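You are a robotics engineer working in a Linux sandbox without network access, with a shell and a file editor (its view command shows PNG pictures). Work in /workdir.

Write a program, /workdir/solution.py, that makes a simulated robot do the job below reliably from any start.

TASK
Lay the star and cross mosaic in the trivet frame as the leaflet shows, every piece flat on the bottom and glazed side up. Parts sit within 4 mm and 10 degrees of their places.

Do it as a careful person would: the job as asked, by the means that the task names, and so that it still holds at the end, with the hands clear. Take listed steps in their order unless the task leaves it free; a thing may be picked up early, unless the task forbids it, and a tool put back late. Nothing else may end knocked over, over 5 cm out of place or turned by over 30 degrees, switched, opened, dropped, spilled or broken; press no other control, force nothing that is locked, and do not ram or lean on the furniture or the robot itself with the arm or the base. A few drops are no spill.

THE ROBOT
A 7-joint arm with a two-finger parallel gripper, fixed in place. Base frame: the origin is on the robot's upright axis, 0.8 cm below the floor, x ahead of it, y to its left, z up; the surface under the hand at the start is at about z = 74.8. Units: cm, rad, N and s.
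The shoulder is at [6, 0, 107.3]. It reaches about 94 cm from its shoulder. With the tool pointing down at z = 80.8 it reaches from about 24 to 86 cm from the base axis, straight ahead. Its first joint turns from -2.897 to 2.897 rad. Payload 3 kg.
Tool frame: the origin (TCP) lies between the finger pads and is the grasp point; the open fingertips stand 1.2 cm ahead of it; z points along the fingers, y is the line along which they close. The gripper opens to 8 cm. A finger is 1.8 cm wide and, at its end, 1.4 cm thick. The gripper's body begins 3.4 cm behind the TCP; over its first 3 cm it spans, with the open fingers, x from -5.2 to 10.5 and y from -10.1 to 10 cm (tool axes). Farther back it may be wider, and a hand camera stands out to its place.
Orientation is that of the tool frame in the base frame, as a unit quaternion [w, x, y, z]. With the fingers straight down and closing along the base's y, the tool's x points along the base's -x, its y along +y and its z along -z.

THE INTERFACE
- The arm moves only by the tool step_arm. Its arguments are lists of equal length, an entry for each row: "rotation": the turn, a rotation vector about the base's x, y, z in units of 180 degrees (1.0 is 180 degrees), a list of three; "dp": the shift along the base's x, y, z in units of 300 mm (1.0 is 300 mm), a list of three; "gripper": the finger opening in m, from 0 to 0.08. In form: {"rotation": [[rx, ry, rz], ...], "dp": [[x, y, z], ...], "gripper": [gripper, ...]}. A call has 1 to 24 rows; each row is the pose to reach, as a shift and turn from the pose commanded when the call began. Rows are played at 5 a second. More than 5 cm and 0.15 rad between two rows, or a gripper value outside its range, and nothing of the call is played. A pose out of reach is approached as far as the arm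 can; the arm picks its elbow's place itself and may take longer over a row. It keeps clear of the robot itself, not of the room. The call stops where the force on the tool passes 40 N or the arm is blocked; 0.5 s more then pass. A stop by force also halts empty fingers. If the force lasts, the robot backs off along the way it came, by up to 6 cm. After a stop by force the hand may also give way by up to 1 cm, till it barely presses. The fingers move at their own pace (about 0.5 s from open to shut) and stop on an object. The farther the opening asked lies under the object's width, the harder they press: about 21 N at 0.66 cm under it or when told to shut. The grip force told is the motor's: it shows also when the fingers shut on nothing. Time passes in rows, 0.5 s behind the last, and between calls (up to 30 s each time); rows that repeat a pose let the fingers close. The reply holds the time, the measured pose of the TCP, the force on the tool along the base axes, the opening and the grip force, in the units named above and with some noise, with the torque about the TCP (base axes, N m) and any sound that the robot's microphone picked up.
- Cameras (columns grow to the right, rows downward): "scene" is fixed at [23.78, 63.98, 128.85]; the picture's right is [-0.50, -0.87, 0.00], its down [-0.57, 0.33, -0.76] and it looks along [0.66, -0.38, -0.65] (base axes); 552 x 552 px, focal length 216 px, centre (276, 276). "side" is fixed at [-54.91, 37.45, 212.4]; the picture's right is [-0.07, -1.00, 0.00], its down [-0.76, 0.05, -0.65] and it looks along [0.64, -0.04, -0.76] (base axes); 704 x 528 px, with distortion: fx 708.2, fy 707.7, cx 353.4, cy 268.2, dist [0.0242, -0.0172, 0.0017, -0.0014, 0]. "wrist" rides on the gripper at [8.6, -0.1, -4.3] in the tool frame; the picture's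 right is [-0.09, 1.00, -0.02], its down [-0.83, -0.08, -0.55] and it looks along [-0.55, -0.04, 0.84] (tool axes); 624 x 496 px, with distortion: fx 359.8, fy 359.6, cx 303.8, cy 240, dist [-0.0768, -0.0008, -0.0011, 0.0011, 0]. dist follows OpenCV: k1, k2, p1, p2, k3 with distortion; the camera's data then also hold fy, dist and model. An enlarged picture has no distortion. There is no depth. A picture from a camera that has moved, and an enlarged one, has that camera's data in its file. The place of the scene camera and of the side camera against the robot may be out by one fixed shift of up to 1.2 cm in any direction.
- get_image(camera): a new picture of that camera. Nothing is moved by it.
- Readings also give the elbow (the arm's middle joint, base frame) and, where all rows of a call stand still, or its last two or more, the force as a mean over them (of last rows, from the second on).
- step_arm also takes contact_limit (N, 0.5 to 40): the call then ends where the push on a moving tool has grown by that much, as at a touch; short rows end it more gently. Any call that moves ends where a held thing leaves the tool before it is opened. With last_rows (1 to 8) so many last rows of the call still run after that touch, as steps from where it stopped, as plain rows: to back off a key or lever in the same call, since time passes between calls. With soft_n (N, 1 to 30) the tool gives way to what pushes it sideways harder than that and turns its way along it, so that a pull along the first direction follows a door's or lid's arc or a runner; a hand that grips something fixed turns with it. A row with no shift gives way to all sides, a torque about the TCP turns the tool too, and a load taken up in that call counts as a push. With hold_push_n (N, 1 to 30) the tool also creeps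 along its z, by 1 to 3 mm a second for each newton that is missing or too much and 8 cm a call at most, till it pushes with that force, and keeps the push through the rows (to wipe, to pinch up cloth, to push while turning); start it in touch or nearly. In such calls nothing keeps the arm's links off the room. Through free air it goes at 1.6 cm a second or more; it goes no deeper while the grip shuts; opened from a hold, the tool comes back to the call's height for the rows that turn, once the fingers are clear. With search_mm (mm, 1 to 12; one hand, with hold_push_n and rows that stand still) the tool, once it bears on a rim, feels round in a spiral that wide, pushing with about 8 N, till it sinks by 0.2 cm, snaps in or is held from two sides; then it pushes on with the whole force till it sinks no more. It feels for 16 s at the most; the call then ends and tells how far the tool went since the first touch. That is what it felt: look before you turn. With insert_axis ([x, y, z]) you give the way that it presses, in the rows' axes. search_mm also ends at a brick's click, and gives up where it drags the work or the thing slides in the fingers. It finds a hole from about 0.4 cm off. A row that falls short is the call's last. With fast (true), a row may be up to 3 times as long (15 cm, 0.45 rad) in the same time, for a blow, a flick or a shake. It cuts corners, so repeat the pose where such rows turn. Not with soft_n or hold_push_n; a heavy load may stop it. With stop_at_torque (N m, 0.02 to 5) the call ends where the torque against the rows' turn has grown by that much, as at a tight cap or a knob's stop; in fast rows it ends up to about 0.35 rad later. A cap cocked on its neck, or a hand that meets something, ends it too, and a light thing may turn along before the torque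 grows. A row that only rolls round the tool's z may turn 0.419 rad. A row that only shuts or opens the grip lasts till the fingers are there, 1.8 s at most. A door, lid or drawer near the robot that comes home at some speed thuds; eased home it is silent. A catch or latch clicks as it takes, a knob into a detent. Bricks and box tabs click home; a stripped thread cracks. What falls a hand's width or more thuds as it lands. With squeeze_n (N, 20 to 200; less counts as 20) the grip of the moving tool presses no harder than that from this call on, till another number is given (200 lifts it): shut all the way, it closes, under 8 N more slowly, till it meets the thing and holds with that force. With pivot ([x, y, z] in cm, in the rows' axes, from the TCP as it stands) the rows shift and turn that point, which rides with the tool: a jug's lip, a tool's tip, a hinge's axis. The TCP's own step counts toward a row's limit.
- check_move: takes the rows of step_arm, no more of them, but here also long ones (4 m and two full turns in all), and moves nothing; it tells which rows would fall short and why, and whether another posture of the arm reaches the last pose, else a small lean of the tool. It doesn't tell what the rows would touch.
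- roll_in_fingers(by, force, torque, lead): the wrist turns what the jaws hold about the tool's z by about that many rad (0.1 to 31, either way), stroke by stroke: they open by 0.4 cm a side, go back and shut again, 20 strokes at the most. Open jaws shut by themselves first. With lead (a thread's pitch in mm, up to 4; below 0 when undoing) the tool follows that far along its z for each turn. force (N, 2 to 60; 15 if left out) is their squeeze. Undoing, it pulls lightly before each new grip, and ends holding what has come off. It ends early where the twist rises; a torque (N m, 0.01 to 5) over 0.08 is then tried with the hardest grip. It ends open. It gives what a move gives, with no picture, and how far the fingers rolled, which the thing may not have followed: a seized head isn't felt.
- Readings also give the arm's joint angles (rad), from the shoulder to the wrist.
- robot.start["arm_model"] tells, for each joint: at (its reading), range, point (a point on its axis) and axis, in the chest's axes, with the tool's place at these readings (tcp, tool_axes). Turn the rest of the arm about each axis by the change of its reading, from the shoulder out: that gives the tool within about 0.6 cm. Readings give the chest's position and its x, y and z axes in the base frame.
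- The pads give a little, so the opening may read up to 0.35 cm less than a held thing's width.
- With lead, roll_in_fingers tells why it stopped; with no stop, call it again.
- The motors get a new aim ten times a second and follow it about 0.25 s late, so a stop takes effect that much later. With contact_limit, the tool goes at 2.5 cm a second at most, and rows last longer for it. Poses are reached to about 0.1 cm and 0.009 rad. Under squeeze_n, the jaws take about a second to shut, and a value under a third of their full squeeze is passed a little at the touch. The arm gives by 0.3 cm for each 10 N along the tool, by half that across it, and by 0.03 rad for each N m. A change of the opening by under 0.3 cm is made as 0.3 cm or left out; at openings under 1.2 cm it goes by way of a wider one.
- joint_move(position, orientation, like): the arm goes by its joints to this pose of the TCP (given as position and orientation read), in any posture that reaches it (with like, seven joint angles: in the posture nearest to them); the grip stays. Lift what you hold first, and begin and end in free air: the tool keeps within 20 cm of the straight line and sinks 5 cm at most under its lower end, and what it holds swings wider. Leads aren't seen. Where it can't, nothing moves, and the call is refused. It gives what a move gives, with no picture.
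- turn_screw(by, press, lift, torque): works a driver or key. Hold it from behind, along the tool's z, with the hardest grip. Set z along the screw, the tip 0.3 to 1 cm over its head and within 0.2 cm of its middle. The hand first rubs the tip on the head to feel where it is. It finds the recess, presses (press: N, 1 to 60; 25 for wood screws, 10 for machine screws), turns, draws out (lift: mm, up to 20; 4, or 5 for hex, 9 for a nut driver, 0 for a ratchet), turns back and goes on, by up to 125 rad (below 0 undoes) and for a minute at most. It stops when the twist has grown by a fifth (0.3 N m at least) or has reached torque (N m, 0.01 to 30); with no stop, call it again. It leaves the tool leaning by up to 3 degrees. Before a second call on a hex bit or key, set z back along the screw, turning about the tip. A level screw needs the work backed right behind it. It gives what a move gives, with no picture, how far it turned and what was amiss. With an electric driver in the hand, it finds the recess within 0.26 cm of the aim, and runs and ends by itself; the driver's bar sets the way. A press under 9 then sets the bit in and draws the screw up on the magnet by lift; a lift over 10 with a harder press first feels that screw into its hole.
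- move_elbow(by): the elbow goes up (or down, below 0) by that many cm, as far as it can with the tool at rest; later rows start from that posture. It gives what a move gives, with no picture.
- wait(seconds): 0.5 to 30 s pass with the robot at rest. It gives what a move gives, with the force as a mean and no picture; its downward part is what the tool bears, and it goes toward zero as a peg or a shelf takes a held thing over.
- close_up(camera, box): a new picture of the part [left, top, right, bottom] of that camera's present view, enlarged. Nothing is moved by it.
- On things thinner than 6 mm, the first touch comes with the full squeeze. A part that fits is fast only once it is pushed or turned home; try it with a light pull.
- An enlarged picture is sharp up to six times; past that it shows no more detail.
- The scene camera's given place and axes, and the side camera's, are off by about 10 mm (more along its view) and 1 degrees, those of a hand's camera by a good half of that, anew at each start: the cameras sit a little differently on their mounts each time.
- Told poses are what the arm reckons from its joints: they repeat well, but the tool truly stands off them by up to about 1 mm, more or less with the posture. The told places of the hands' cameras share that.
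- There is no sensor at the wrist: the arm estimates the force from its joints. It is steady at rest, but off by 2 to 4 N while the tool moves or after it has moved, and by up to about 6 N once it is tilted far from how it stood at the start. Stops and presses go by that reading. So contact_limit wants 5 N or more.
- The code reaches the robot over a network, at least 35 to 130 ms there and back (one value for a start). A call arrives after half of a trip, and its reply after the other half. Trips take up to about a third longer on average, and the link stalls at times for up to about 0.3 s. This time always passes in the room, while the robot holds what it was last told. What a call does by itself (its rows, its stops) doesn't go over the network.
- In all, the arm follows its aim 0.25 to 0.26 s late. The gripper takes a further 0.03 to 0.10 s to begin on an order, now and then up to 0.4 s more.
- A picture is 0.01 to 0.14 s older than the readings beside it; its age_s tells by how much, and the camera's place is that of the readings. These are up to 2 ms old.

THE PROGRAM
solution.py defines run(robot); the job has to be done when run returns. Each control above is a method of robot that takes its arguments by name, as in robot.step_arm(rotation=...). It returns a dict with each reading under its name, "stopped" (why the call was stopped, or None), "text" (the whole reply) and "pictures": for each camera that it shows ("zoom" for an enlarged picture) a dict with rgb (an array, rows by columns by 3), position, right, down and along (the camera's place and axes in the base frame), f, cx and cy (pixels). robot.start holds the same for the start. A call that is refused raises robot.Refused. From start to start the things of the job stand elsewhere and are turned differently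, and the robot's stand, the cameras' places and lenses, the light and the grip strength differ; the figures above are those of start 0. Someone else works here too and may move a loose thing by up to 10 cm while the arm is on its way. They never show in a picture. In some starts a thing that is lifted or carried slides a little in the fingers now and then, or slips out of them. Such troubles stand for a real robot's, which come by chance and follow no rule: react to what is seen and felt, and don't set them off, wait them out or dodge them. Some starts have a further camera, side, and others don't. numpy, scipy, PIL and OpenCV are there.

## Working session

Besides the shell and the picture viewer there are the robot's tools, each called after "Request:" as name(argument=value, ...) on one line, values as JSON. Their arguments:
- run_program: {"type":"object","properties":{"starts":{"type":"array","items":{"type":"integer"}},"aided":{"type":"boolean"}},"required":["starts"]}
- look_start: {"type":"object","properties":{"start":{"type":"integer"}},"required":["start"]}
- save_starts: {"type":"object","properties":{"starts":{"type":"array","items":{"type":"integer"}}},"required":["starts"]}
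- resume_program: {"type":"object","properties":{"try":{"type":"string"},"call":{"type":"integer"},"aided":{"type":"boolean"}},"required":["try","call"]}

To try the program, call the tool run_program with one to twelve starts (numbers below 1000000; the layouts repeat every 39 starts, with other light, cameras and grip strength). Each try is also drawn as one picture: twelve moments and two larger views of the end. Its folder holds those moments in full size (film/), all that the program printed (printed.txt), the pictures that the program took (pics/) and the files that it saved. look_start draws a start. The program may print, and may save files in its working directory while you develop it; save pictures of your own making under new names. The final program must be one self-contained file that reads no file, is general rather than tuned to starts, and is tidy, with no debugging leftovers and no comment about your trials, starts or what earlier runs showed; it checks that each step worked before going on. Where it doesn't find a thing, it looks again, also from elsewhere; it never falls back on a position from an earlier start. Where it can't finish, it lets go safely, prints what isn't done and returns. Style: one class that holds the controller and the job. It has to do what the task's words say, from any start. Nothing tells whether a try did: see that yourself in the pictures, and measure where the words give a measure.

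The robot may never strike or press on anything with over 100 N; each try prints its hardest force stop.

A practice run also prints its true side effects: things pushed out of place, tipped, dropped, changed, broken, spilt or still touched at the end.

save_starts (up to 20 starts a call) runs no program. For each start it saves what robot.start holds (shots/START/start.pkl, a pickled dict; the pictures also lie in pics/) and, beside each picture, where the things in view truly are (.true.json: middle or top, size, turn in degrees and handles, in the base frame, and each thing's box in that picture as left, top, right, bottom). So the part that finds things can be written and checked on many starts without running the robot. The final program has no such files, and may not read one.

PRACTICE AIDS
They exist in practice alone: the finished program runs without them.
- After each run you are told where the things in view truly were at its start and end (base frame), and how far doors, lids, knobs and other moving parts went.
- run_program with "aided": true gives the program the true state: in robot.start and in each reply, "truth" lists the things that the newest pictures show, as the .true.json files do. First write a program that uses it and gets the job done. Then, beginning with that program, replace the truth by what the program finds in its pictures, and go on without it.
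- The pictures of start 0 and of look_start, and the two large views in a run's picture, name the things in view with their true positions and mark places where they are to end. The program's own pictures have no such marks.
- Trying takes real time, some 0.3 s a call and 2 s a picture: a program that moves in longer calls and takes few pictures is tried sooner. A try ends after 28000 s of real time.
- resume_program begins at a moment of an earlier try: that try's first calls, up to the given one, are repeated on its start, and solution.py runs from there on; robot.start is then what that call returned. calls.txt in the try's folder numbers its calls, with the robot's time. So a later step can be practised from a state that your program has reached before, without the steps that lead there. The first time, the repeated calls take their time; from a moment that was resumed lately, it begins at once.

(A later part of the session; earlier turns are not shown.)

```bash
cd /workdir && sed -n 1,480p dev/parts/e_job.py
```

```text
# ---------------------------------------------------------------------------- the job
CARRY = 3.3     # height of a carried piece over the table, in the kit's measure
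SNUG = 0.2      # a laid piece is slid home if a corner of it is farther off than this
ALLOWED = 0.4   # how far off its place the task allows a piece to be
PRESS = 0.12    # aiming this far under a piece's top presses the fingertips on it with some 4 N


class MosaicJob:
    """Holds the robot, what it has seen so far, and the steps of the job."""

    def __init__(self, robot):
        self.robot = robot
        self.reading = robot.start
        self.commanded = read_pose(robot.start)
        self.stance = stance_of(self.commanded)
        self.opening = 0.0
        self.mishaps = np.zeros((0, 6))     # stances at which something went wrong
        self.mount = np.linalg.inv(self.commanded) @ camera_pose(robot.start['pictures']['wrist'])
        self.correction = np.eye(4)
        self.table = SHOULDER[2] - 33       # a first guess: the height of the robot's own plate
        self.size = 1.0
        self.frame = self.wood = None
        self.leaflet = None
        self.grid = plane_grid(SHOULDER, 110, 0.5)
        self.bare = self.uncluttered = self.margin = None
        self.standing = np.zeros((0, 3))
        self.loose = []
        self.toppled = []                   # spots at which a piece on its side was pushed
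        self.slots = []
        self.held = None

    # ------------------------------------------------------------------ moving
    def play(self, stances, **options):
        """Play stances as rows. False if the arm was stopped or fell short."""
        for first in range(0, len(stances), 20):
            poses = [tool_pose(stance) for stance in stances[first:first + 20]]
            self.reading = self.robot.step_arm(
                rotation=[(Rotation.from_matrix(p[:3, :3] @ self.commanded[:3, :3].T).as_rotvec() / np.pi).tolist()
                          for p in poses],
                dp=[((p[:3, 3] - self.commanded[:3, 3]) / 30).tolist() for p in poses],
                gripper=[self.opening / 100] * len(poses), **options)
            if self.reading['stopped'] or any('out of reach' in key for key in self.reading):
                self.commanded = read_pose(self.reading)
                self.stance = stance_of(self.commanded)
                return False
            self.commanded = poses[-1]
        self.stance = np.array(stances[-1])
        return True

    @staticmethod
    def between(start, goal, step):
        way = goal - start
        rows = int(max(np.linalg.norm(way[:3]) / step, np.linalg.norm(way[3:]) / 0.115)) + 1
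        return list(np.linspace(start, goal, rows + 1)[1:])

    def glide(self, goal, step=3.5, **options):
        return self.play(self.between(self.stance, goal, step), **options)

    def feel_to(self, goal, step):
        """Move slowly and stop at a touch. True if nothing was touched."""
        return self.glide(goal, step, contact_limit=6)

    def set_fingers(self, opening):
        self.opening = float(np.clip(opening, 0, 8))
        self.play([self.stance] * 2)
        return self.reading['finger_gap']

    def settle(self):
        """Let the arm come to rest, and keep the reckoned pose from drifting off the measured one."""
        self.reading = self.robot.wait(seconds=0.5)
        off = np.linalg.inv(self.commanded) @ read_pose(self.reading)
        self.commanded = self.commanded @ offset_pose(
            0.25 * np.r_[off[:3, 3], Rotation.from_matrix(off[:3, :3]).as_rotvec()])

    def note_mishap(self, stance):
        self.mishaps = np.vstack([self.mishaps, stance])

    def risk(self, stance):
        """A cost for a stance that is hard to reach, has failed before or is near what stands on the table."""
        near = self.standing[np.linalg.norm(self.standing[:, :2] - stance[:2], axis=1) < 28]
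        unlike = np.linalg.norm((self.mishaps - stance) / [3, 3, 20, 0.3, 0.15, 0.15], axis=1)
        return strain(stance) + crowding(room(HAND, stance, near), 2.5, 0.6) + 4 * np.exp(-unlike ** 2).sum() ** 2

    def on_map(self, values, points):
        """Values that are given on the grid of the table, at some points."""
        return sample(values.astype(np.float32, copy=False), (np.asarray(points)[..., :2] - self.grid[0, 0]) / 0.5)

    def inland(self, points):
        """How far points lie within the table's edges."""
        return self.on_map(self.margin, points)

    def way_to(self, goal):
        """The stances of a free way to a goal. A held piece stays low and over the table."""
        start = self.stance
        higher = max(start[2], goal[2])
        levels = [higher, higher + 5] if self.held else self.table + np.array([9, 14, 21, 35])
        spots = [start[:2], goal[:2], (start[:2] + goal[:2]) / 2]
        spots += [round_shoulder(radius, azimuth(spot)) for spot in spots for radius in (70, 62, 54, 46)]
        unavoidable = max(self.risk(start), self.risk(goal))
        best = None
        for z, spot in itertools.product(levels, [None] + spots):
            turn = [] if spot is None else [np.r_[spot, z, start[3:]], np.r_[spot, z, goal[3:]]]
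            way = [start, np.r_[start[:2], z, start[3:]], *turn, np.r_[goal[:2], z, goal[3:]], goal]
            if spot is None and not self.held:
                way = [start, raised(start, max(z - start[2], 0)), raised(goal, max(z - goal[2], 0)), goal]
            cost = (np.linalg.norm(np.diff(way, axis=0)[:, :3], axis=1).sum() / 20 + 0.3 * len(turn)
                    + (z - higher if self.held else 0))
            if best and cost >= best[0]:
                continue
            rows = [row for a, b in itertools.pairwise(way) for row in self.between(a, b, 2.0)]
            cost += max(max(map(self.risk, rows)) - unavoidable, 0)
            if self.held:
                cost += 2 * max(min(6, *self.inland([start, goal])) - self.inland(rows).min(), 0)
            if not best or cost < best[0]:
                best = cost, way
        return [stance for last, stance in itertools.pairwise(best[1]) if np.abs(stance - last).max() > 1e-3]

    def travel(self, goal):
        """Go to a stance through free air. False if the arm didn't get there."""
        joints = self.reading['joint angles']
        if abs(joints[2]) > 1.5 or abs(joints[4]) > 2.1:
            self.unwind()
        return all(map(self.swing, self.way_to(goal)))

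    def unwind(self):
        """Undo a flip of the shoulder or the wrist: go up, by the joints, into the arm's usual posture."""
        angle, yaw = azimuth(self.stance), self.stance[3]
        for up in (10, 22):
            pose = tool_pose(np.r_[round_shoulder(42, angle), self.stance[2] + up, yaw, 0, 0])
            with contextlib.suppress(self.robot.Refused):
                self.robot.joint_move(position=pose[:3, 3].tolist(), like=[angle, 0, 0, 2.4, 0, 0.7, angle - yaw],
                                      orientation=np.roll(Rotation.from_matrix(pose[:3, :3]).as_quat(), 1).tolist())
                self.commanded, self.stance = pose, stance_of(pose)
                self.settle()
                return

    def swing(self, goal):
        """Go straight through free air, and bring the elbow back up whenever it has sunk aside."""
        rows = self.between(self.stance, goal, 2.0 if self.held else 4.0)
        for stretch in np.array_split(rows, len(rows) // 15 + 1):
            arrived = self.play(stretch)
            if self.reading['stopped']:
                return False
            wrist = carried(self.commanded, [0, 0, -FLANGE])
            if not arrived or abs(turned(self.reading['elbow'][:2] - SHOULDER[:2], -azimuth(wrist))[1]) > 7:
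                self.reading = self.robot.move_elbow(by=20)
            if not arrived and not self.glide(stretch[-1], 2.0):
                self.note_mishap(stretch[-1])
                return False
        return True

    # ------------------------------------------------------------------ looking
    def snap(self):
        self.settle()
        return self.view_of(self.robot.get_image(camera='wrist')['pictures']['wrist'])

    def zoom(self, points):
        """A view from the resting hand's camera, enlarged round some points."""
        whole = make_view(self.robot.start['pictures']['wrist'], self.correction)
        whole.pose = read_pose(self.reading) @ self.mount @ self.correction
        pixels, extent = project(whole, points), np.array(whole.hidden.shape[::-1])
        half = extent / 2 * np.clip((np.ptp(pixels, axis=0) / extent).max() + 0.1, 0.2, 1)
        middle = np.clip((pixels.min(axis=0) + pixels.max(axis=0)) / 2, half, extent - half)
        box = np.r_[middle - half, middle + half].round().astype(int).tolist()
        return self.view_of(self.robot.close_up(camera='wrist', box=box)['pictures']['zoom'])

    def view_of(self, picture):
        view = make_view(picture, self.correction)
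        view.tool, view.gap = view.told @ np.linalg.inv(self.mount), self.reading['finger_gap']
        return self.corrected(view)

    def corrected(self, view):
        view.pose = view.told @ self.correction
        view.hidden[:] = 0
        paint_fingers(view, view.tool, view.gap, 0.6 if self.held else FINGERTIP)
        return view

    def aimed(self, point, yaw, lean, distance):
        """The stance from which a point shows halfway between the picture's top and the fingertips."""
        camera, picture = self.mount @ self.correction, self.robot.start['pictures']['wrist']
        _, down, ahead = carried(np.linalg.inv(camera), [FINGER_HALF_WIDTH, 0, FINGERTIP])
        angle = (np.arctan2(down, ahead) - np.arctan2(picture['cy'], picture['f'])) / 2
        return stance_with(carried(camera, [0, *turned([0, distance], -angle)]), point, [yaw, lean, 0])

    def overlook(self, angle, radius, lean):
        self.opening = 0.0
        self.travel(np.r_[round_shoulder(radius, angle), self.table + 35, angle, lean, 0])
        return self.snap()

    def look_at(self, point, distance, unlike=None):
        """View a point as steeply as the arm can, but from well aside of another view if one is given."""
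        def cost(stance):
            eye = (tool_pose(stance) @ self.mount)[:3, 3]
            alike = max(0.5 * distance - np.linalg.norm(eye - unlike.pose[:3, 3]), 0) if unlike else 0
            return self.risk(stance) + 10 * stance[4] + abs(stance[3] - self.stance[3]) + 2 * alike

        self.opening = 0.0
        self.travel(min((self.aimed(point, self.stance[3] + turn * DEG, lean * DEG, distance)
                         for turn in range(-300, 301, 30) for lean in (-36, -26, -16, -6, 4)), key=cost))
        return self.snap()

    def table_colour(self, view, spot):
        """The colour that the bare table has in a view, near a spot."""
        cells = self.grid[::3, ::3][self.bare[::3, ::3]]
        pixels = project(view, at_height(cells[np.argsort(np.linalg.norm(cells - spot, axis=1))[:300]], self.table))
        pixels = pixels[in_sight(view.hidden, pixels)][:150]
        return np.median(sample(view.colours, pixels) if len(pixels) else view.colours[::9, ::9].reshape(-1, 3), axis=0)

    # ------------------------------------------------------------------ getting to know the table
    def find_frame(self):
        """Look round from above until the frame shows."""
        first = azimuth(self.stance)
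        toward_front = -1 if first > 30 * DEG else 1
        angles = [first + toward_front * turn * DEG for turn in (0, 25, 50, 75, -25, 100, -50, 125, -75, 150)]
        for radius, angle in itertools.product((60, 48), [a for a in angles if abs(a) < 125 * DEG]):
            view = self.overlook(angle, radius, -17 * DEG)
            for pose in match_outline(view, 'frame', np.r_[round_shoulder(radius, angle), self.table + RIM], 45,
                                      sized(np.arange(0.86, 1.17, 0.05)), 0.4, 0.66):
                self.frame, self.size = pose, pose[2, 2]
                return
        raise RuntimeError('the trivet frame was not found')

    def read_leaflet(self):
        """Find the leaflet and list the slots in the order of its steps. Gives the view of it."""
        for turn in (0, -12, 12, -30, 30, -50, 50):
            view = self.overlook(azimuth(self.frame[:3, 3]) + turn * DEG, 52, 28 * DEG)
            self.leaflet, likeness = find_leaflet(view, self.table)
            stars, steps = read_stars(view, self.leaflet, self.table)
            if (likeness > 0.68 and set(steps) == {'blue star', 'yellow star'}
                    and all(list(stars.values()).count(name) == 2 for name in steps)):
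                break
        else:
            raise RuntimeError('the leaflet could not be read')
        quarters = np.arange(4) * 90 * DEG
        places = [('corner', turned([-PITCH, -PITCH], yaw), yaw) for yaw in quarters]
        places += [('edge', turned([0, -PITCH], yaw), yaw) for yaw in quarters]
        places += [(name, np.multiply(quarter, PITCH / 2), 0)
                   for name in steps for quarter in stars if stars[quarter] == name]
        places += [('cross', (0, 0), 0)]
        self.slots = [SimpleNamespace(name=name, kind=name.split()[-1], place=level_pose(*spot, FLOOR, yaw),
                                      lies=None, slid=0) for name, spot, yaw in places]
        self.standing = self.leaflet_points()
        return view

    def leaflet_points(self):
        spots = np.dstack(np.meshgrid(np.linspace(0, SHEET[0], 31), np.linspace(0, SHEET[1], 22))).reshape(-1, 2)
        return on_sheet(self.leaflet, self.table, spots) + at_height(turned([0, -0.5], self.leaflet[2]), 0)

    def sight_frame(self, turn, lean, distance):
        """A view of the empty frame with the pixels of its corners; None if it doesn't show."""
        centre = self.frame[:3, 3] + [0, 0, RIM]
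        stances = [self.aimed(centre, azimuth(centre) + turn * DEG, tilt * DEG, distance + more)
                   for more in (0, 4, 8) for tilt in (lean, 0, -30)]
        self.travel(min(stances, key=lambda stance: max(self.risk(stance), 0.5)))
        view = self.snap()
        matches = match_outline(view, 'frame', centre, 26, sized(self.size * np.arange(0.88, 1.16, 0.03)), 0.3, 0.45)
        fits = [fit_pose([sight_of(view, 'frame')], pose, (1, 1, 1, 0.03, 0.03, 0.1), (0.7, 0.5, 0.3, 0.2, 0.2))
                for pose in [self.frame, *matches[:2]]]
        pose, seen, agree = max(fits, key=lambda fit: fit[2])
        view.corners = project(view, ring_of('frame', pose, RIM))
        return view if seen > 0.55 and agree > 0.8 else None

    def calibrate(self, aside, farther):
        """Measure the camera's mount, the kit's size and the table's height on the empty frame."""
        views = [self.sight_frame(turn + aside, lean, distance + farther)
                 for turn, lean, distance in ((-85, 0, 21), (-20, -25, 29), (160, -20, 21), (100, 0, 24))]
        views = [view for view in views if view]
        if len(views) < 3 or not self.fit_mount(views, self.table, 1.5):
            return False
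        table = self.touch_floor() - FLOOR * self.size
        last = self.sight_frame(40 + aside, 0, 15 + farther) or self.sight_frame(70 + aside, -15, 19 + farther)
        return abs(table - self.table) < 0.6 and bool(last) and self.fit_mount(views + [last], table, 0.002)

    def fit_mount(self, views, table, doubt):
        """Make the views of the frame agree, with the table's height known to within doubt."""
        spread = np.array([0.5, 0.5, 0.7, 0.01, 0.01, 0.01, 2, 2, doubt, 0.1, 0.1])
        guess = np.r_[np.zeros(6), self.frame[:2, 3], table, yaw_of(self.frame), self.size]

        def misses(scaled):
            numbers = guess + scaled * spread
            corners = ring_of('frame', level_pose(*numbers[6:]), RIM)
            return np.array([to_pixels(view, carried(np.linalg.inv(view.told @ offset_pose(numbers)), corners))
                             - view.corners for view in views])

        best = least_squares(lambda scaled: np.r_[misses(scaled).ravel(), 0.5 * scaled], np.zeros(len(guess))).x
        if np.abs(misses(best)).mean(axis=(1, 2)).max() > 1.2:
            return False
        found = guess + best * spread
        self.correction, self.frame = offset_pose(found), level_pose(*found[6:])
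        self.table, self.size = found[8], found[10]
        floor = carried(self.frame, at_height(plane_grid((0, 0), 5, 1), FLOOR))
        self.wood = np.median([sample(view.colours, project(self.corrected(view), floor)) for view in views], axis=(0, 1, 2))
        return True

    def touch_floor(self):
        """The height of the frame's bottom, felt with the shut fingers."""
        point = carried(self.frame, [0, 0, FLOOR]) + [0, 0, FINGERTIP]
        touch = min((np.r_[point, azimuth(point) + turn * DEG, 0, 0] for turn in (40, 10, 70, -20)), key=self.risk)
        if not self.travel(raised(touch, 4)):
            return np.inf
        if self.feel_to(raised(touch, 0.7), 0.3):
            self.feel_to(raised(touch, -0.9), 0.06)
        height = self.reading['position'][2] - FINGERTIP
        self.glide(raised(touch, 8))
        return height

    def sweep(self, radius, lean, turns):
        """Views from above along an arc round the robot, each with the point of the table under it."""
        for turn in turns:
            angle = azimuth(self.frame[:3, 3]) + turn * DEG
            yield self.overlook(angle, radius, lean * DEG), np.r_[round_shoulder(radius, angle), self.table]

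    def survey(self):
        """Map the table round the frame: the loose pieces, and what else stands there."""
        views = [*self.sweep(48, -30, (-22, 12, 46)), *self.sweep(64, -19, (56, 32, 8, -16, -40))]
        self.bare, top = map_table([view for view, _ in views], self.grid, self.table, self.frame)
        self.margin = 0.5 * ndimage.distance_transform_edt(top).astype(np.float32)
        for view, centre in views:
            self.notice(view, centre, 36)
        other = top & ~self.bare
        other[other] = cKDTree(np.vstack([self.lying(), self.leaflet_points()])[:, :2]).query(self.grid[other])[0] > 3
        self.uncluttered = top & ~other
        labels, _ = ndimage.label(ndimage.binary_opening(other, np.ones((4, 4))))
        large = (np.bincount(labels.ravel()) * 0.5 ** 2 > 60)[labels]
        rim = (labels > 0) & ~ndimage.binary_erosion(labels > 0)
        self.standing = np.vstack([self.leaflet_points()]
                                  + [at_height(self.grid[rim & large][::3], self.table + z) for z in (2, 6, 10)])

    def prepare(self):
        self.find_frame()
        leaflet_view = self.read_leaflet()
        for aside, farther in ((0, 0), (15, 1), (-15, 2), (25, 4), (-25, 6)):
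            if self.calibrate(aside, farther):
                break
            self.find_frame()
        else:
            raise RuntimeError('the views of the frame do not agree')
        self.leaflet, _ = find_leaflet(self.corrected(leaflet_view), self.table)
        for _ in range(3):
            before = self.frame
            self.standing = self.leaflet_points()
            self.survey()
            self.view_frame()
            if apart('frame', self.frame, before) < 1:
                break

    # ------------------------------------------------------------------ keeping track of things
    def laid(self, without=None):
        return [(slot.kind, self.frame @ slot.lies) for slot in self.slots
                if slot.lies is not None and slot is not without]

    def empty_slots(self, name=None):
        return [slot for slot in self.slots if slot.lies is None and name in (None, slot.name)]

    def pieces(self, without=None):
        return self.laid(without) + [(piece.kind, piece.pose) for piece in self.loose if piece is not without]

    def lying(self, without=None, near=None):
        """Points on top of the frame and the pieces, but for one piece or slot."""
        points = np.vstack([carried(pose, top_of(kind)) for kind, pose in [('frame', self.frame), *self.pieces(without)]])
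        return points if near is None else points[np.linalg.norm(points[:, :2] - near[:2], axis=1) < 15]

    def on_table(self, piece):
        return np.abs(ring_of(piece.kind, piece.pose)[:, 2] - self.table).max() < 0.3

    def astray(self, piece):
        return piece.up != 'glaze' or not self.on_table(piece)

    def forget(self, piece):
        self.loose = [other for other in self.loose if other is not piece]

    def replace(self, olds, piece):
        """Put a newly seen piece in the place of older sightings, keeping the surest name."""
        for old in olds:
            self.forget(old)
            if old.kind == piece.kind and old.vivid > piece.vivid:
                piece.name, piece.vivid = old.name, old.vivid
        self.loose.append(piece)

    def under_leaflet(self, points):
        across, behind = np.moveaxis(turned(points[..., :2] - self.leaflet[:2], -self.leaflet[2]), -1, 0)
        return (behind > -0.5) & (np.abs(across) < self.leaflet[3] / 2 + behind / 2)

    def printed(self, piece):
        """Whether what looks like a piece is a part of the leaflet."""
        return self.under_leaflet(ring_of(piece.kind, piece.pose)).any()

    def notice(self, view, centre, half):
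        """Add the loose pieces that a view shows flat on the table round a point of it."""
        taken = [('frame', self.frame)] + [(piece.kind, piece.pose) for piece in self.loose if self.astray(piece)]
        for kind in COUNT:
            for piece in find_pieces(view, kind, np.r_[centre[:2], self.table], half, self.size, self.table_colour):
                seen = kind, piece.pose
                if not self.printed(piece) and not any(overlap(seen, thing) for thing in taken):
                    self.replace([old for old in self.loose if overlap(seen, (old.kind, old.pose))], piece)
                    taken.append(seen)

    def bedded(self, kind, pose):
        """A pose that is nearly flat on what lies under it, made quite so."""
        foot = ring_of(kind, pose)
        lying = self.lying(near=foot[0])
        bed = lying[depth_in(foot, lying) > 0.1, 2].max(initial=self.table)
        if np.abs(foot[:, 2] - bed).max() > 0.55:
            return pose
        return level_pose(*carried(pose, [0, 0, THICK])[:2], bed, yaw_of(pose), self.size)

    def missing(self, kind):
        return sum(other == kind for other, _ in self.pieces()) < COUNT[kind]

    def notice_tumbled(self, views, kind, centre):
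        """Add the missing pieces of a kind that two views show round a point, however they lie."""
        self.loose = [piece for piece in self.loose if piece.kind != kind or not self.astray(piece)
                      or np.linalg.norm(piece.pose[:2, 3] - centre[:2]) > 9]
        for piece in find_tumbled(views, kind, np.r_[centre[:2], self.table + 2.2 * self.size], 12, self.size,
                                  self.table_colour(views[0], centre[:2])):
            known = any(np.linalg.norm(middle_of(kind, piece.pose) - middle_of(*thing)) < 0.9
                        for thing in self.pieces() if thing[0] == kind)
            if (self.missing(kind) and not known and not self.printed(piece)
                    and -0.4 < ring_of(kind, piece.pose)[:, 2].min() - self.table < 2.6):
                piece.pose = self.bedded(kind, piece.pose)
                self.loose.append(piece)
        if self.missing(kind) and SYMMETRY[kind] == 1:
            self.notice_overturned(views, kind, centre)

    def notice_overturned(self, views, kind, centre):
        """Add a small piece that shows only bare clay on the table: upside down or, failing that, on its side."""
        grid = plane_grid(centre, 14, 0.15)
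        allowed = (cKDTree(self.lying()[:, :2]).query(grid)[0] > 0.55) & (self.on_map(self.uncluttered, grid) > 0.5)
        grounds = [self.table_colour(view, centre[:2]) for view in views]
        patch = find_clay(views, grounds, grid, self.table + THICK, allowed & ~self.under_leaflet(grid))
        if patch is None:
            return
        middle = np.r_[patch.mean(axis=0), self.table + THICK * self.size]
        sights = [sight_of(view, kind, [('frame', self.frame)], up='foot') for view in views]
        fits = [fit_pose(sights, pose, SLIDING, (0.3, 0.2, 0.15))
                for pose in match_outline(views[0], kind, middle, 6, sized([self.size]), 0.14, 0.3)
                if np.linalg.norm(middle_of(kind, pose) - middle) < 1.5]
        pose, seen, agree = max(fits, key=lambda fit: fit[2], default=(None, 0, 0))
        piece = loose_piece(kind, pose, up='foot' if seen > 0.4 and agree > 0.58 else 'wall')
        if piece.up == 'wall':
            yaw = np.angle((((patch - middle[:2]) @ [1, 1j]) ** 2).sum()) / 2
            piece.pose = (level_pose(*middle[:2], self.table, yaw, self.size) @ offset_pose([0, 0, 0, 90 * DEG, 0, 0])
                          @ level_pose(-1.5 * MIDDLE[kind][0], -JOINT, -THICK / 2, 0))
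        if piece.up == 'foot' or sum(np.linalg.norm(spot - middle[:2]) < 1 for spot in self.toppled) < 2:
            self.loose.append(piece)

    def locate_frame(self, view, covers=()):
        """Fit the frame in a view, wherever near its last place it now is. False if its place isn't sure."""
        def fit(frame):
            laid = [(kind, frame @ np.linalg.inv(self.frame) @ pose) for kind, pose in self.laid()]
            return fit_pose([sight_of(view, 'frame', [*covers, *laid])], frame, (0.5, 0.5, 0.03, 0, 0, 0.05),
                            (0.45, 0.25, 0.15, 0.1))

        frame, seen, agree = fit(self.frame)
        best = agree if seen > 0.08 else 0
        if best < 0.88:
            for match in match_outline(view, 'frame', carried(frame, [0, 0, RIM]), 30, sized([self.size]), 0.25, 0.4)[:3]:
                match, seen, agree = fit(match)
                if seen > 0.35 and agree > best + 0.1 and abs(wrapped(yaw_of(match) - yaw_of(frame))) < 45 * DEG:
                    frame, best = match, agree
        if best > 0.65:
            self.frame = frame
            return True
        pieces = [fit_pose([sight_of(view, kind, covers, walls=False)], pose, 0.05 * np.array(SLIDING), (0.1, 0.1))
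                  for kind, pose in self.laid()]
        return sum(seen for _, seen, agree in pieces if agree > 0.75) > 1.1

    def view_frame(self):
        """A steep view of the whole frame, which is found anew if it was moved."""
        view = None
        for distance in (25, 36, 36, 40):
            before = self.frame
            view = self.look_at(carried(before, [0, 0, RIM]), distance, unlike=view)
            if self.locate_frame(view):
                if distance > 25 or apart('frame', self.frame, before) > 3:
                    view = self.look_at(carried(self.frame, [0, 0, RIM]), 25)
                    self.locate_frame(view)
                return view
        raise RuntimeError('the trivet frame is no longer seen')
```

```bash
cd /workdir && sed -n 481,960p dev/parts/e_job.py
```

```text
    def sight_slot(self, slot):
        """An enlarged view of a slot, its camera placed in the frame's own axes."""
        view = self.zoom(ring_of(slot.kind, self.frame @ slot.place, THICK))
        view.pose = np.linalg.inv(self.frame) @ view.pose
        return sight_of(view, slot.kind, walls=False)

    def inspect(self, slot, sights):
        """Note how a piece lies in a slot. False if no glaze is seen there or, given two sights, it isn't flat."""
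        reaches = 0.3, 0.2, 0.15, 0.1
        fits = [fit_pose(sights, slot.place @ level_pose(*shift, 0, 0), SLIDING, reaches)
                for shift in itertools.product((0, -0.4, 0.4), repeat=2)]
        pose, seen, agree = max(fits, key=lambda fit: fit[2] - 0.15 * apart(slot.kind, fit[0], slot.place))
        lies = pose
        if len(sights) > 1 and (free := fit_pose(sights, pose, TUMBLING, reaches))[2] > agree + 0.08:
            pose, seen, agree = free
            lies = level_pose(*carried(pose, [0, 0, THICK])[:2], FLOOR, yaw_of(pose))
        flat = np.abs(ring_of(slot.kind, pose)[:, 2] - FLOOR).max() < 0.38
        tints = [glaze_of(sight.view, slot.kind, pose)[0] - self.wood for sight in sights]
        glazed = slot.name == 'yellow star' or any(brightness > 0.3 or warmth < -0.26 for brightness, warmth, _ in tints)
        as_before = slot.lies is not None and apart(slot.kind, lies, slot.lies) < 0.2
        plain = (seen > 0.3 and agree > 0.6) if as_before else (seen > 0.6 and agree > 0.72)
        there = plain and flat and glazed and apart(slot.kind, lies, slot.place) < 0.9
        if there:
            slot.lies = lies
        return there

    def review(self, kind=None):
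        """Check every slot from two sides, and look round the frame for missing pieces of a kind."""
        views = [self.view_frame()]
        sights = [self.sight_slot(slot) for slot in self.slots]
        views.append(self.look_at(carried(self.frame, [0, 0, RIM]), 22, unlike=views[0]))
        self.locate_frame(views[1])
        unseen = [slot for slot, sight in zip(self.slots, sights)
                  if not self.inspect(slot, [sight, self.sight_slot(slot)]) and slot.lies is not None]
        self.notice(views[0], self.frame[:3, 3], 20)
        if kind:
            self.notice_tumbled(views, kind, self.frame[:3, 3])
        emptied = [slot for slot in unseen
                   if not any(overlap((slot.kind, self.frame @ slot.lies), (piece.kind, piece.pose), -0.5)
                              for piece in self.loose)]
        for slot in emptied:
            slot.lies = None
        if emptied:
            self.note_mishap([stance_of(view.tool) for view in views])

    def look_for(self, kind, spot):
        """Look closely at the place where a piece was last known to be."""
        off_frame = np.linalg.norm(spot[:2] - self.frame[:2, 3])
        if off_frame < 13:
            self.review(kind)
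        if off_frame > 8:
            point = np.r_[spot[:2], self.table + THICK]
            views = [self.look_at(point, 26)]
            views.append(self.look_at(point, 22, unlike=views[0]))
            self.locate_frame(views[0])
            self.notice(views[0], point, 20)
            self.notice_tumbled(views, kind, point)

    def search(self, name):
        """Look all over the table and the frame until a piece of this name is found, loose or laid."""
        def found():
            return any(piece.name == name for piece in self.loose) or not self.empty_slots(name)

        kind = name.split()[-1]
        self.review(kind)
        for radius, lean, turns in ((70, -10, range(-42, 70, 18)), (56, -25, range(68, -50, -22)),
                                    (42, -25, range(-40, 85, 30))):
            if found():
                return
            for view, centre in self.sweep(radius, lean, turns):
                self.notice(view, centre, 32)
        spots = [carried(self.frame, [*turned([0, -11], k * 90 * DEG), 0]) for k in range(4)]
        for spot in spots + [piece.pose[:3, 3] for piece in self.loose]:
            if not found():
                self.look_for(kind, spot)
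        if not found():
            raise RuntimeError(f'no {name} was found that lies glazed side up')

    # ------------------------------------------------------------------ planning
    def cost_at(self, stance, lying):
        height = carried(tool_pose(stance), BODY_CORNERS)[:, 2].min() - self.table
        return self.risk(stance) + crowding(min(room(BODY, stance, lying), height), 0.8, 0.2)

    def picking(self, pose, grip, lying):
        """How to take a piece with a grip, less deep where the fingers have no room: cost, stance, grip."""
        lying = lying[np.linalg.norm(lying[:, :2] - pose[:2, 3], axis=1) < 16]
        fingers = finger_boxes(grip.width, grip.width + 0.6)
        tips = [corner for box in fingers for corner in itertools.product(*box.T)]
        for less in (0, 0.15, 0.25, 0.33):
            shallow = copy.copy(grip)
            shallow.held = grip.held @ level_pose(0, 0, -less / self.size, 0)
            square = holding(pose, shallow)
            roll = np.clip(square[5], -15 * DEG, 15 * DEG)
            stance = stance_with([0, 0, FINGERTIP], carried(tool_pose(square), [0, 0, FINGERTIP]), [*square[3:5], roll])
            space = room(fingers, stance, lying)
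            low = carried(tool_pose(stance), tips)[:, 2].min() < self.table + 0.08
            if space > 0.06 and not low:
                break
        cost = self.cost_at(stance, lying) + crowding(space, 0.5, 0.06) + 100 * low + 30 * less
        return cost + 20 * abs(square[5] - roll) * grip.width, stance, shallow

    def laying(self, piece, grips):
        """For each grip, the cheapest way to lay a piece with it: (cost, slot, pose in the frame).

        A piece that lies upside down has no slot yet, and needs a grip that can turn it.
        """
        if piece.up == 'foot':
            return [(0 if grip.turns else 1000, None, None) for grip in grips]
        lying = self.lying(near=self.frame[:3, 3])[::4]
        ways = [(slot, slot.place @ level_pose(0, 0, 0, 2 * np.pi * k / SYMMETRY[slot.kind]))
                for slot in self.empty_slots(piece.name) for k in range(SYMMETRY[slot.kind])]
        options = []
        for grip in grips:
            stances = [holding(self.frame @ place, grip) for _, place in ways]
            costs = [self.cost_at(s, lying) + 0.3 * abs(s[3] - azimuth(s) - 20 * DEG) for s in stances]
            options.append((min(costs) + grip.cost, *ways[int(np.argmin(costs))]))
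        return options

    def plan(self, pieces):
        """Choose a piece, a grip, a slot and a pose in it. Without a slot, it is to be put down and taken anew."""
        grips = grips_of(pieces[0].kind, self.size)
        options = self.laying(pieces[0], grips)
        laying = np.array([option[0] for option in options])
        if laying.min() > 100:
            raise RuntimeError(f'the hand cannot get at the place for a {pieces[0].name}')
        plans = []
        for piece in pieces:
            lying = self.lying(without=piece)
            picking = np.array([self.picking(piece.pose, grip, lying)[0] for grip in grips])
            direct = int(np.argmin(picking + laying))
            plans.append((picking[direct] + laying[direct], piece, grips[direct], *options[direct][1:]))
            picking += [0.3 * grip.cost for grip in grips]
            plans.append((picking.min() + laying.min() + 5, piece, grips[int(picking.argmin())], None, None))
            plans.append((laying.min() + 40, piece, None, None, None))
        return min(plans, key=lambda plan: plan[0])[1:]

    def free_spots(self):
        """Points of the bare table that are near the hand, in easy reach and well away from everything, best first."""
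        cells = self.grid[::4, ::4][self.bare[::4, ::4]]
        awkward = (2 * np.maximum(9 - cKDTree(self.lying()[:, :2]).query(cells)[0], 0) ** 2
                   + np.maximum(15 - cKDTree(self.standing[:, :2]).query(cells)[0], 0) ** 2
                   + 2 * np.maximum(10 - self.inland(cells), 0) ** 2
                   + np.maximum(np.abs(np.linalg.norm(cells - SHOULDER[:2], axis=1) - 60) - 12, 0) ** 2
                   + 0.1 * np.linalg.norm(cells - self.stance[:2], axis=1))
        return cells[np.argsort(awkward)][:np.sum(awkward < awkward.min() + 10)]

    def resting_place(self):
        """A free place on the table from which the held piece is easy to go on with."""
        piece, lying, spot = self.held, self.lying(), self.free_spots()[0]
        grips = [grip for grip in grips_of(piece.kind, self.size) if grip.cost < 12]
        laying = [option[0] for option in self.laying(piece, grips)]
        easiest = np.argsort(laying)[:8]

        def cost(pose):
            stance = holding(pose, piece.grip)
            later = min(self.picking(pose, grips[k], lying)[0] + laying[k] for k in easiest)
            return 2 * self.cost_at(stance, lying) + 0.3 * abs(stance[3] - self.stance[3]) + later

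        return min((level_pose(*spot, self.table, yaw * DEG, self.size)
                    @ level_pose(*np.negative(MIDDLE[piece.kind]), 0, 0) for yaw in range(0, 360, 25)), key=cost)

    def roomier_place(self, piece):
        """Where to slide a piece that cannot be gripped: into a slot close by, else toward room and reach."""
        middle = middle_of(piece.kind, piece.pose)
        for slot in self.empty_slots(piece.name):
            nominal = self.frame @ slot.place
            turn = wrapped(yaw_of(nominal) - yaw_of(piece.pose), 2 * np.pi / SYMMETRY[piece.kind])
            if np.linalg.norm((middle_of(slot.kind, nominal) - middle)[:2]) < 2 and abs(turn) < 25 * DEG:
                return level_pose(*nominal[:3, 3], yaw_of(piece.pose) + turn, self.size)
        lying = np.vstack([self.lying(without=piece), self.standing])
        walls = cKDTree(lying[lying[:, 2] > ring_of(piece.kind, piece.pose)[:, 2].min() + 0.4, :2])
        outline = carried(piece.pose, top_of(piece.kind))[:, :2]

        def cost(shift):
            length = np.linalg.norm(shift)
            gaps = np.array([walls.query(outline + way * shift / length)[0].min() for way in np.arange(length, 0.1, -0.5)])
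            spot = middle[:2] + shift
            far = np.linalg.norm(spot - SHOULDER[:2]) - 76
            hemmed = 13 - np.linalg.norm(self.standing[:, :2] - spot, axis=1).min()
            return (100 * np.maximum(0.4 - gaps, 0).sum() + 3 * max(3 - gaps[0], 0) + max(far, 0) + 0.7 * max(hemmed, 0)
                    + 3 * max(6 - self.inland([spot])[0], 0) + 0.2 * abs(length - 3))

        shift = min((turned([length, 0], way * DEG) for length in (0.5, 1.5, 3, 5, 7) for way in range(0, 360, 20)),
                    key=cost)
        return level_pose(*shift, 0, 0) @ piece.pose

    # ------------------------------------------------------------------ handling a piece
    def slide(self, thing, pose, goal):
        """Put the shut fingertips lightly on a loose or laid piece and slide it from its pose to another."""
        kind, lying = thing.kind, self.lying(without=thing, near=pose[:3, 3])
        move = (level_pose(*middle_of(kind, goal)[:2], 0, wrapped(yaw_of(goal) - yaw_of(pose)))
                @ level_pose(*-middle_of(kind, pose)[:2], 0, 0))
        spots = [MIDDLE[kind]] + [spot for spot in MIDDLE[kind] + 0.55 * (OUTLINE[kind] - MIDDLE[kind])
                                  if depth_in(OUTLINE[kind], [spot])[0] > 0.2]
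        ways = []
        for spot, yaw, lean in itertools.product(spots, range(0, 360, 20), np.array([0, 10, -20, -32, -42]) * DEG):
            point = carried(pose, [*spot, THICK])
            start = stance_of(tool_pose(stance_with([np.sign(lean) * FINGER_HALF_WIDTH, 0, FINGERTIP], point,
                                                    [azimuth(point) + yaw * DEG, lean, 0])))
            end = np.r_[carried(move, start[:3]), start[3] + yaw_of(move), start[4:]]
            beside = room(finger_boxes(0, 0), raised(start, -0.3), lying)
            ways.append((self.cost_at(start, lying) + self.cost_at(end, lying) + 5 * max(0.2 - beside, 0)
                         + 3 * np.linalg.norm(np.subtract(spot, MIDDLE[kind])) + 10 * abs(lean)
                         + 0.2 * abs(start[3] - self.stance[3]), start, end))
        cost, start, end = min(ways, key=lambda way: way[0])
        if cost > 100:
            return False
        self.opening = 0.0
        if self.travel(raised(start, 2.5)):
            if not (self.feel_to(raised(start, 0.4), 0.25) and self.feel_to(raised(start, -PRESS), 0.1)):
                # After a stop the hand gives way until it barely presses.
                self.glide(raised(start, max(self.stance[2] - start[2], 0) - PRESS))
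            self.glide(raised(end, self.stance[2] - end[2]), 0.2, contact_limit=9)
            self.glide(raised(self.stance, 7), 1.0)
        return True

    def take(self, piece, grip):
        """Look at a piece once more, grip it and lift it a little."""
        _, stance, _ = self.picking(piece.pose, grip, self.lying(without=piece))
        self.opening = min(grip.width + 1.4, 8.0)
        if not self.travel(raised(stance, 7)):
            return False
        view = self.snap()
        spread = SLIDING if self.on_table(piece) else 0.2 * np.array(TUMBLING)
        sight = sight_of(view, piece.kind, walls=self.on_table(piece), up=piece.up)
        pose, seen, agree = fit_pose([sight], piece.pose, spread, (0.45, 0.3, 0.2, 0.15, 0.1))
        self.notice(view, pose[:3, 3], 14)
        self.forget(piece)
        if seen < 0.5 or agree < 0.6:
            return False
        piece.pose, name = pose, piece.name
        self.replace([old for old in self.loose
                      if np.linalg.norm(middle_of(old.kind, old.pose) - middle_of(piece.kind, pose)) < 1], piece)
        lying = self.lying(without=piece)
        cost, stance, piece.grip = self.picking(pose, grip, lying)
        if cost > 100 or piece.name != name:
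            return False
        spare = next((by for by in (1.4, 1.1, 0.8)
                      if room(finger_boxes(grip.width, grip.width + 1.5 * by), stance, lying) > 0.06), 0.55)
        self.opening = min(grip.width + spare, 8.0)
        self.forget(piece)
        if self.glide(raised(stance, 2.5), 1.5):
            self.feel_to(stance, 0.2)
        if self.stance[2] > stance[2] + 0.15 or abs(self.set_fingers(0) + 0.1 - grip.width) > 0.35:
            self.note_mishap(stance)
            self.set_fingers(max(grip.width, self.reading['finger_gap']) + spare)
            self.glide(raised(stance, 5), 1.0)
            return False
        self.held = piece
        lowest = ring_of(piece.kind, pose)[:, 2].min()
        self.glide(raised(stance, self.table + CARRY * self.size - lowest), 0.6)
        return self.still_held()

    def still_held(self):
        if self.held and self.reading['stopped']:
            self.settle()
        if self.reading['finger_gap'] < 0.3:
            self.held = None
        return self.held is not None

    def sight_held(self, walls):
        self.settle()
        pose = read_pose(self.reading) @ self.held.grip.held
        view = self.zoom(np.vstack([ring_of(self.held.kind, pose, z) for z in (0, THICK)]))
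        return sight_of(view, self.held.kind, walls=walls, up=self.held.up)

    def measure_held(self):
        """See how the piece sits in the fingers now. False if that cannot be made out."""
        grip, sight = self.held.grip, self.sight_held(walls=True)
        to_tool, pads = np.linalg.inv(sight.view.pose) @ sight.view.tool, level_pose(0, 0, 1, 0)
        enough = max(0.75 * find_edges(sight, to_tool @ grip.held, 0.1).shown.mean(), 0.1)
        fits = []
        for aside, down, pitch in itertools.product((0, -0.4, 0.4), (0, 0.3), (0, -0.2, 0.2, -0.4, 0.4)):
            start = offset_pose([aside, 0, down, 0, pitch, 0]) @ np.linalg.inv(pads) @ grip.held
            offset, seen, agree = fit_edges([sight], lambda d: [to_tool @ pads @ offset_pose(d) @ start],
                                            (0.07 + abs(aside) / 2, 0.03, 0.15, 0.01, 0.1, 0.03),
                                            (0.35, 0.25, 0.2, 0.2, 0.15, 0.1))
            unlikely = 0.15 * abs(aside) + 0.1 * down + 0.1 * abs(pitch)
            fits.append((agree[0] * min(seen[0] / enough, 1) - unlikely, pads @ offset_pose(offset) @ start))
        merit, held = max(fits, key=lambda fit: fit[0])
        if merit > 0.58:
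            grip.held = held
        return merit > 0.58

    def let_go(self):
        self.set_fingers(self.reading['finger_gap'] + 0.8)
        self.held = None
        self.glide(raised(self.stance, 1.5), 0.5)
        self.glide(raised(self.stance, 7))

    def put_down(self):
        """Put the held piece on a free part of the table."""
        for _ in range(3):
            if not self.still_held():
                return
            pose = self.resting_place()
            if self.travel(raised(holding(pose, self.held.grip), CARRY * self.size)) and self.still_held():
                self.measure_held()
                self.feel_to(raised(holding(pose, self.held.grip), -0.08), 0.2)
                self.let_go()
        if self.still_held():
            raise RuntimeError('no free place on the table could be reached')

    def turn_over(self):
        """Stand the held piece on its side by leaning the hand far back, then push it over onto its foot."""
        piece, lying, lean = self.held, self.lying(), -54 * DEG
        height = self.table - ring_of(piece.kind, tool_pose([0, 0, 0, 0, lean, 0]) @ piece.grip.held)[:, 2].min()
        stance = min((np.r_[spot, height, azimuth(spot) + turn * DEG, lean, 0]
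                      for spot in self.free_spots() for turn in (70, 90, 110, 130, 50, -60, -80)),
                     key=lambda stance: round(self.cost_at(stance, lying), 1))
        if not (self.cost_at(stance, lying) < 100 and self.travel(raised(stance, CARRY * self.size))):
            self.put_down()
        elif self.still_held():
            self.feel_to(stance, 0.2)
            self.let_go()
            self.tip_over(middle_of(piece.kind, tool_pose(stance) @ piece.grip.held)[:2], stance[3])

    def tip_over(self, spot, heading):
        """Push over, with the shut fingers, a small piece that stands on its side."""
        start, end = (np.r_[spot + turned([ahead, 0], heading), self.table + 2.2 * self.size + FINGERTIP]
                      for ahead in (-3, 1))
        start = min((stance_of(tool_pose(np.r_[start, heading + turn, 0, 0])) for turn in (0, np.pi)), key=self.risk)
        self.opening = 0.0
        if self.travel(raised(start, 2.5)):
            if self.feel_to(start, 0.25):
                self.feel_to(np.r_[end, start[3:]], 0.3)
            self.glide(raised(self.stance, 7), 1.0)

    def lay(self, slot, place):
        """Carry the held piece over its slot, line it up by sight and lower it in."""
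        piece, grip = self.held, self.held.grip
        for _ in range(4):
            arrived = self.travel(raised(holding(self.frame @ place, grip), (CARRY - FLOOR) * self.size))
            if not (self.still_held() and arrived and self.measure_held()):
                return False
            view, before = self.snap(), self.frame
            if not self.locate_frame(view, [(piece.kind, view.tool @ grip.held)]):
                break
            goal, lying = holding(self.frame @ place, grip), self.lying()
            if self.cost_at(goal, lying) > 100:
                return False
            if apart('frame', self.frame, before) > 0.8:
                continue
            fingers = finger_boxes(grip.width, grip.width + 0.8)
            drop = next((by for by in np.arange(-0.08, 1.2, 0.03) if room(fingers, raised(goal, by), lying) > 0.12), 1.2)
            if self.lower(goal, drop):
                self.let_go()
                return True
            if not self.still_held():
                return False
            self.glide(raised(self.stance, 1.5), 0.5)
        self.note_mishap(self.stance)
        return False

    def lower(self, goal, drop):
        """Come down to drop above a stance, taking out what the arm is off by. False if the piece snags or shifts."""
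        lead = np.zeros(6)
        clear = THICK * self.size + 0.25
        for height in np.linspace(clear + 0.6, clear, 4):
            if not self.feel_to(raised(goal, height) + lead, 0.2):
                return False
            lead[:3] += 0.5 * (raised(goal, height)[:3] - self.reading['position'])
        self.feel_to(raised(goal, drop) + lead, 0.1)
        if not self.still_held() or self.reading['position'][2] > goal[2] + max(drop, 0) + 0.2:
            return False
        sight = self.sight_held(walls=False)
        _, _, agree = fit_pose([sight], sight.view.tool @ self.held.grip.held, 0.05 * np.array(TUMBLING), (0.1, 0.1))
        return self.still_held() and agree > 0.5

    def glance(self, slot):
        """Check from where the hand is, else from two other places, how a piece lies in a slot."""
        if not (self.locate_frame(self.snap(), [(slot.kind, self.frame @ slot.place)])
                and self.inspect(slot, [self.sight_slot(slot)])):
            slot.lies = None
            self.review(slot.kind)

    # ------------------------------------------------------------------ the steps
    def off_by(self, slot):
        return self.size * apart(slot.kind, slot.lies, slot.place)

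    def tidy(self):
        """Slide home a laid piece that is a little off. False if there is none."""
        for slot in self.slots:
            if slot.lies is not None and slot.slid < 4 and self.off_by(slot) > SNUG + 0.05 * slot.slid:
                slot.slid += 1
                if self.slide(slot, self.frame @ slot.lies, self.frame @ slot.place):
                    self.glance(slot)
                return True
        return False

    def topple(self, piece):
        """Tip a piece that stands on its side toward where there is more room."""
        self.forget(piece)
        spot, others = carried(piece.pose, [*MIDDLE[piece.kind], THICK / 2])[:2], cKDTree(self.lying()[:, :2])
        self.toppled.append(spot)
        self.tip_over(spot, max(yaw_of(piece.pose) + np.array([90, -90]) * DEG,
                                key=lambda heading: others.query(spot + turned([2, 0], heading))[0]))
        self.look_for(piece.kind, spot)

    def advance(self):
        """Handle one piece: first any that has gone astray, else one for the leaflet's next step."""
        name = self.empty_slots()[0].name
        self.loose = [piece for piece in self.loose if self.empty_slots(piece.name) or piece.kind == 'star']
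        strays = sorted((piece for piece in self.loose if self.astray(piece) and self.empty_slots(piece.name)),
                        key=lambda piece: -middle_of(piece.kind, piece.pose)[2])
        pieces = strays[:1] or [piece for piece in self.loose if piece.name == name]
        if not pieces:
            self.search(name)
            return
        if pieces[0].up == 'wall':
            self.topple(pieces[0])
            return
        piece, grip, slot, place = self.plan(pieces)
        if grip is None:
            goal = self.roomier_place(piece)
            if not self.slide(piece, piece.pose, goal):
                raise RuntimeError(f'the hand cannot get at a {piece.name}')
            self.forget(piece)
            self.look_for(piece.kind, middle_of(piece.kind, goal))
        elif not self.take(piece, grip):
            self.look_for(piece.kind, middle_of(piece.kind, piece.pose))
        elif slot and piece.name == name and len(strays) < 2:
            if self.lay(slot, place):
                self.glance(slot)
                return
            if self.still_held():
                self.put_down()
                spot = self.stance
                self.review()
                self.look_for(piece.kind, spot)
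            else:
                self.look_for(piece.kind, self.stance)
        else:
            self.turn_over() if piece.up == 'foot' and grip.turns else self.put_down()
            self.look_for(piece.kind, self.stance)

    def lay_all(self):
        for _ in range(70):
            if not any(map(self.astray, self.loose)) and self.tidy():
                continue
            if self.empty_slots():
                self.advance()
                continue
            self.review()
            if not self.empty_slots() and not self.tidy():
                return
        raise RuntimeError('too many steps went wrong')

    def withdraw(self):
        """Set down what is held and lift the hand clear."""
        if self.still_held():
            self.feel_to(raised(self.stance, -CARRY - 0.5), 0.2)
            self.let_go()
        self.glide(raised(self.stance, max(self.table + 15 - self.stance[2], 0)))

    def run(self):
        try:
            self.prepare()
            self.lay_all()
        except (RuntimeError, self.robot.Refused) as trouble:
            print(f'The job is not finished: {trouble}.')
        self.withdraw()
        undone = [slot.name for slot in self.slots if slot.lies is None or self.off_by(slot) > ALLOWED]
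        if undone:
            print(f'Not in place: {", ".join(undone)}.')
        elif self.slots:
            print(f'All pieces lie flat, at most {10 * max(map(self.off_by, self.slots)):.1f} mm off their places.')


def run(robot):
    MosaicJob(robot).run()
```

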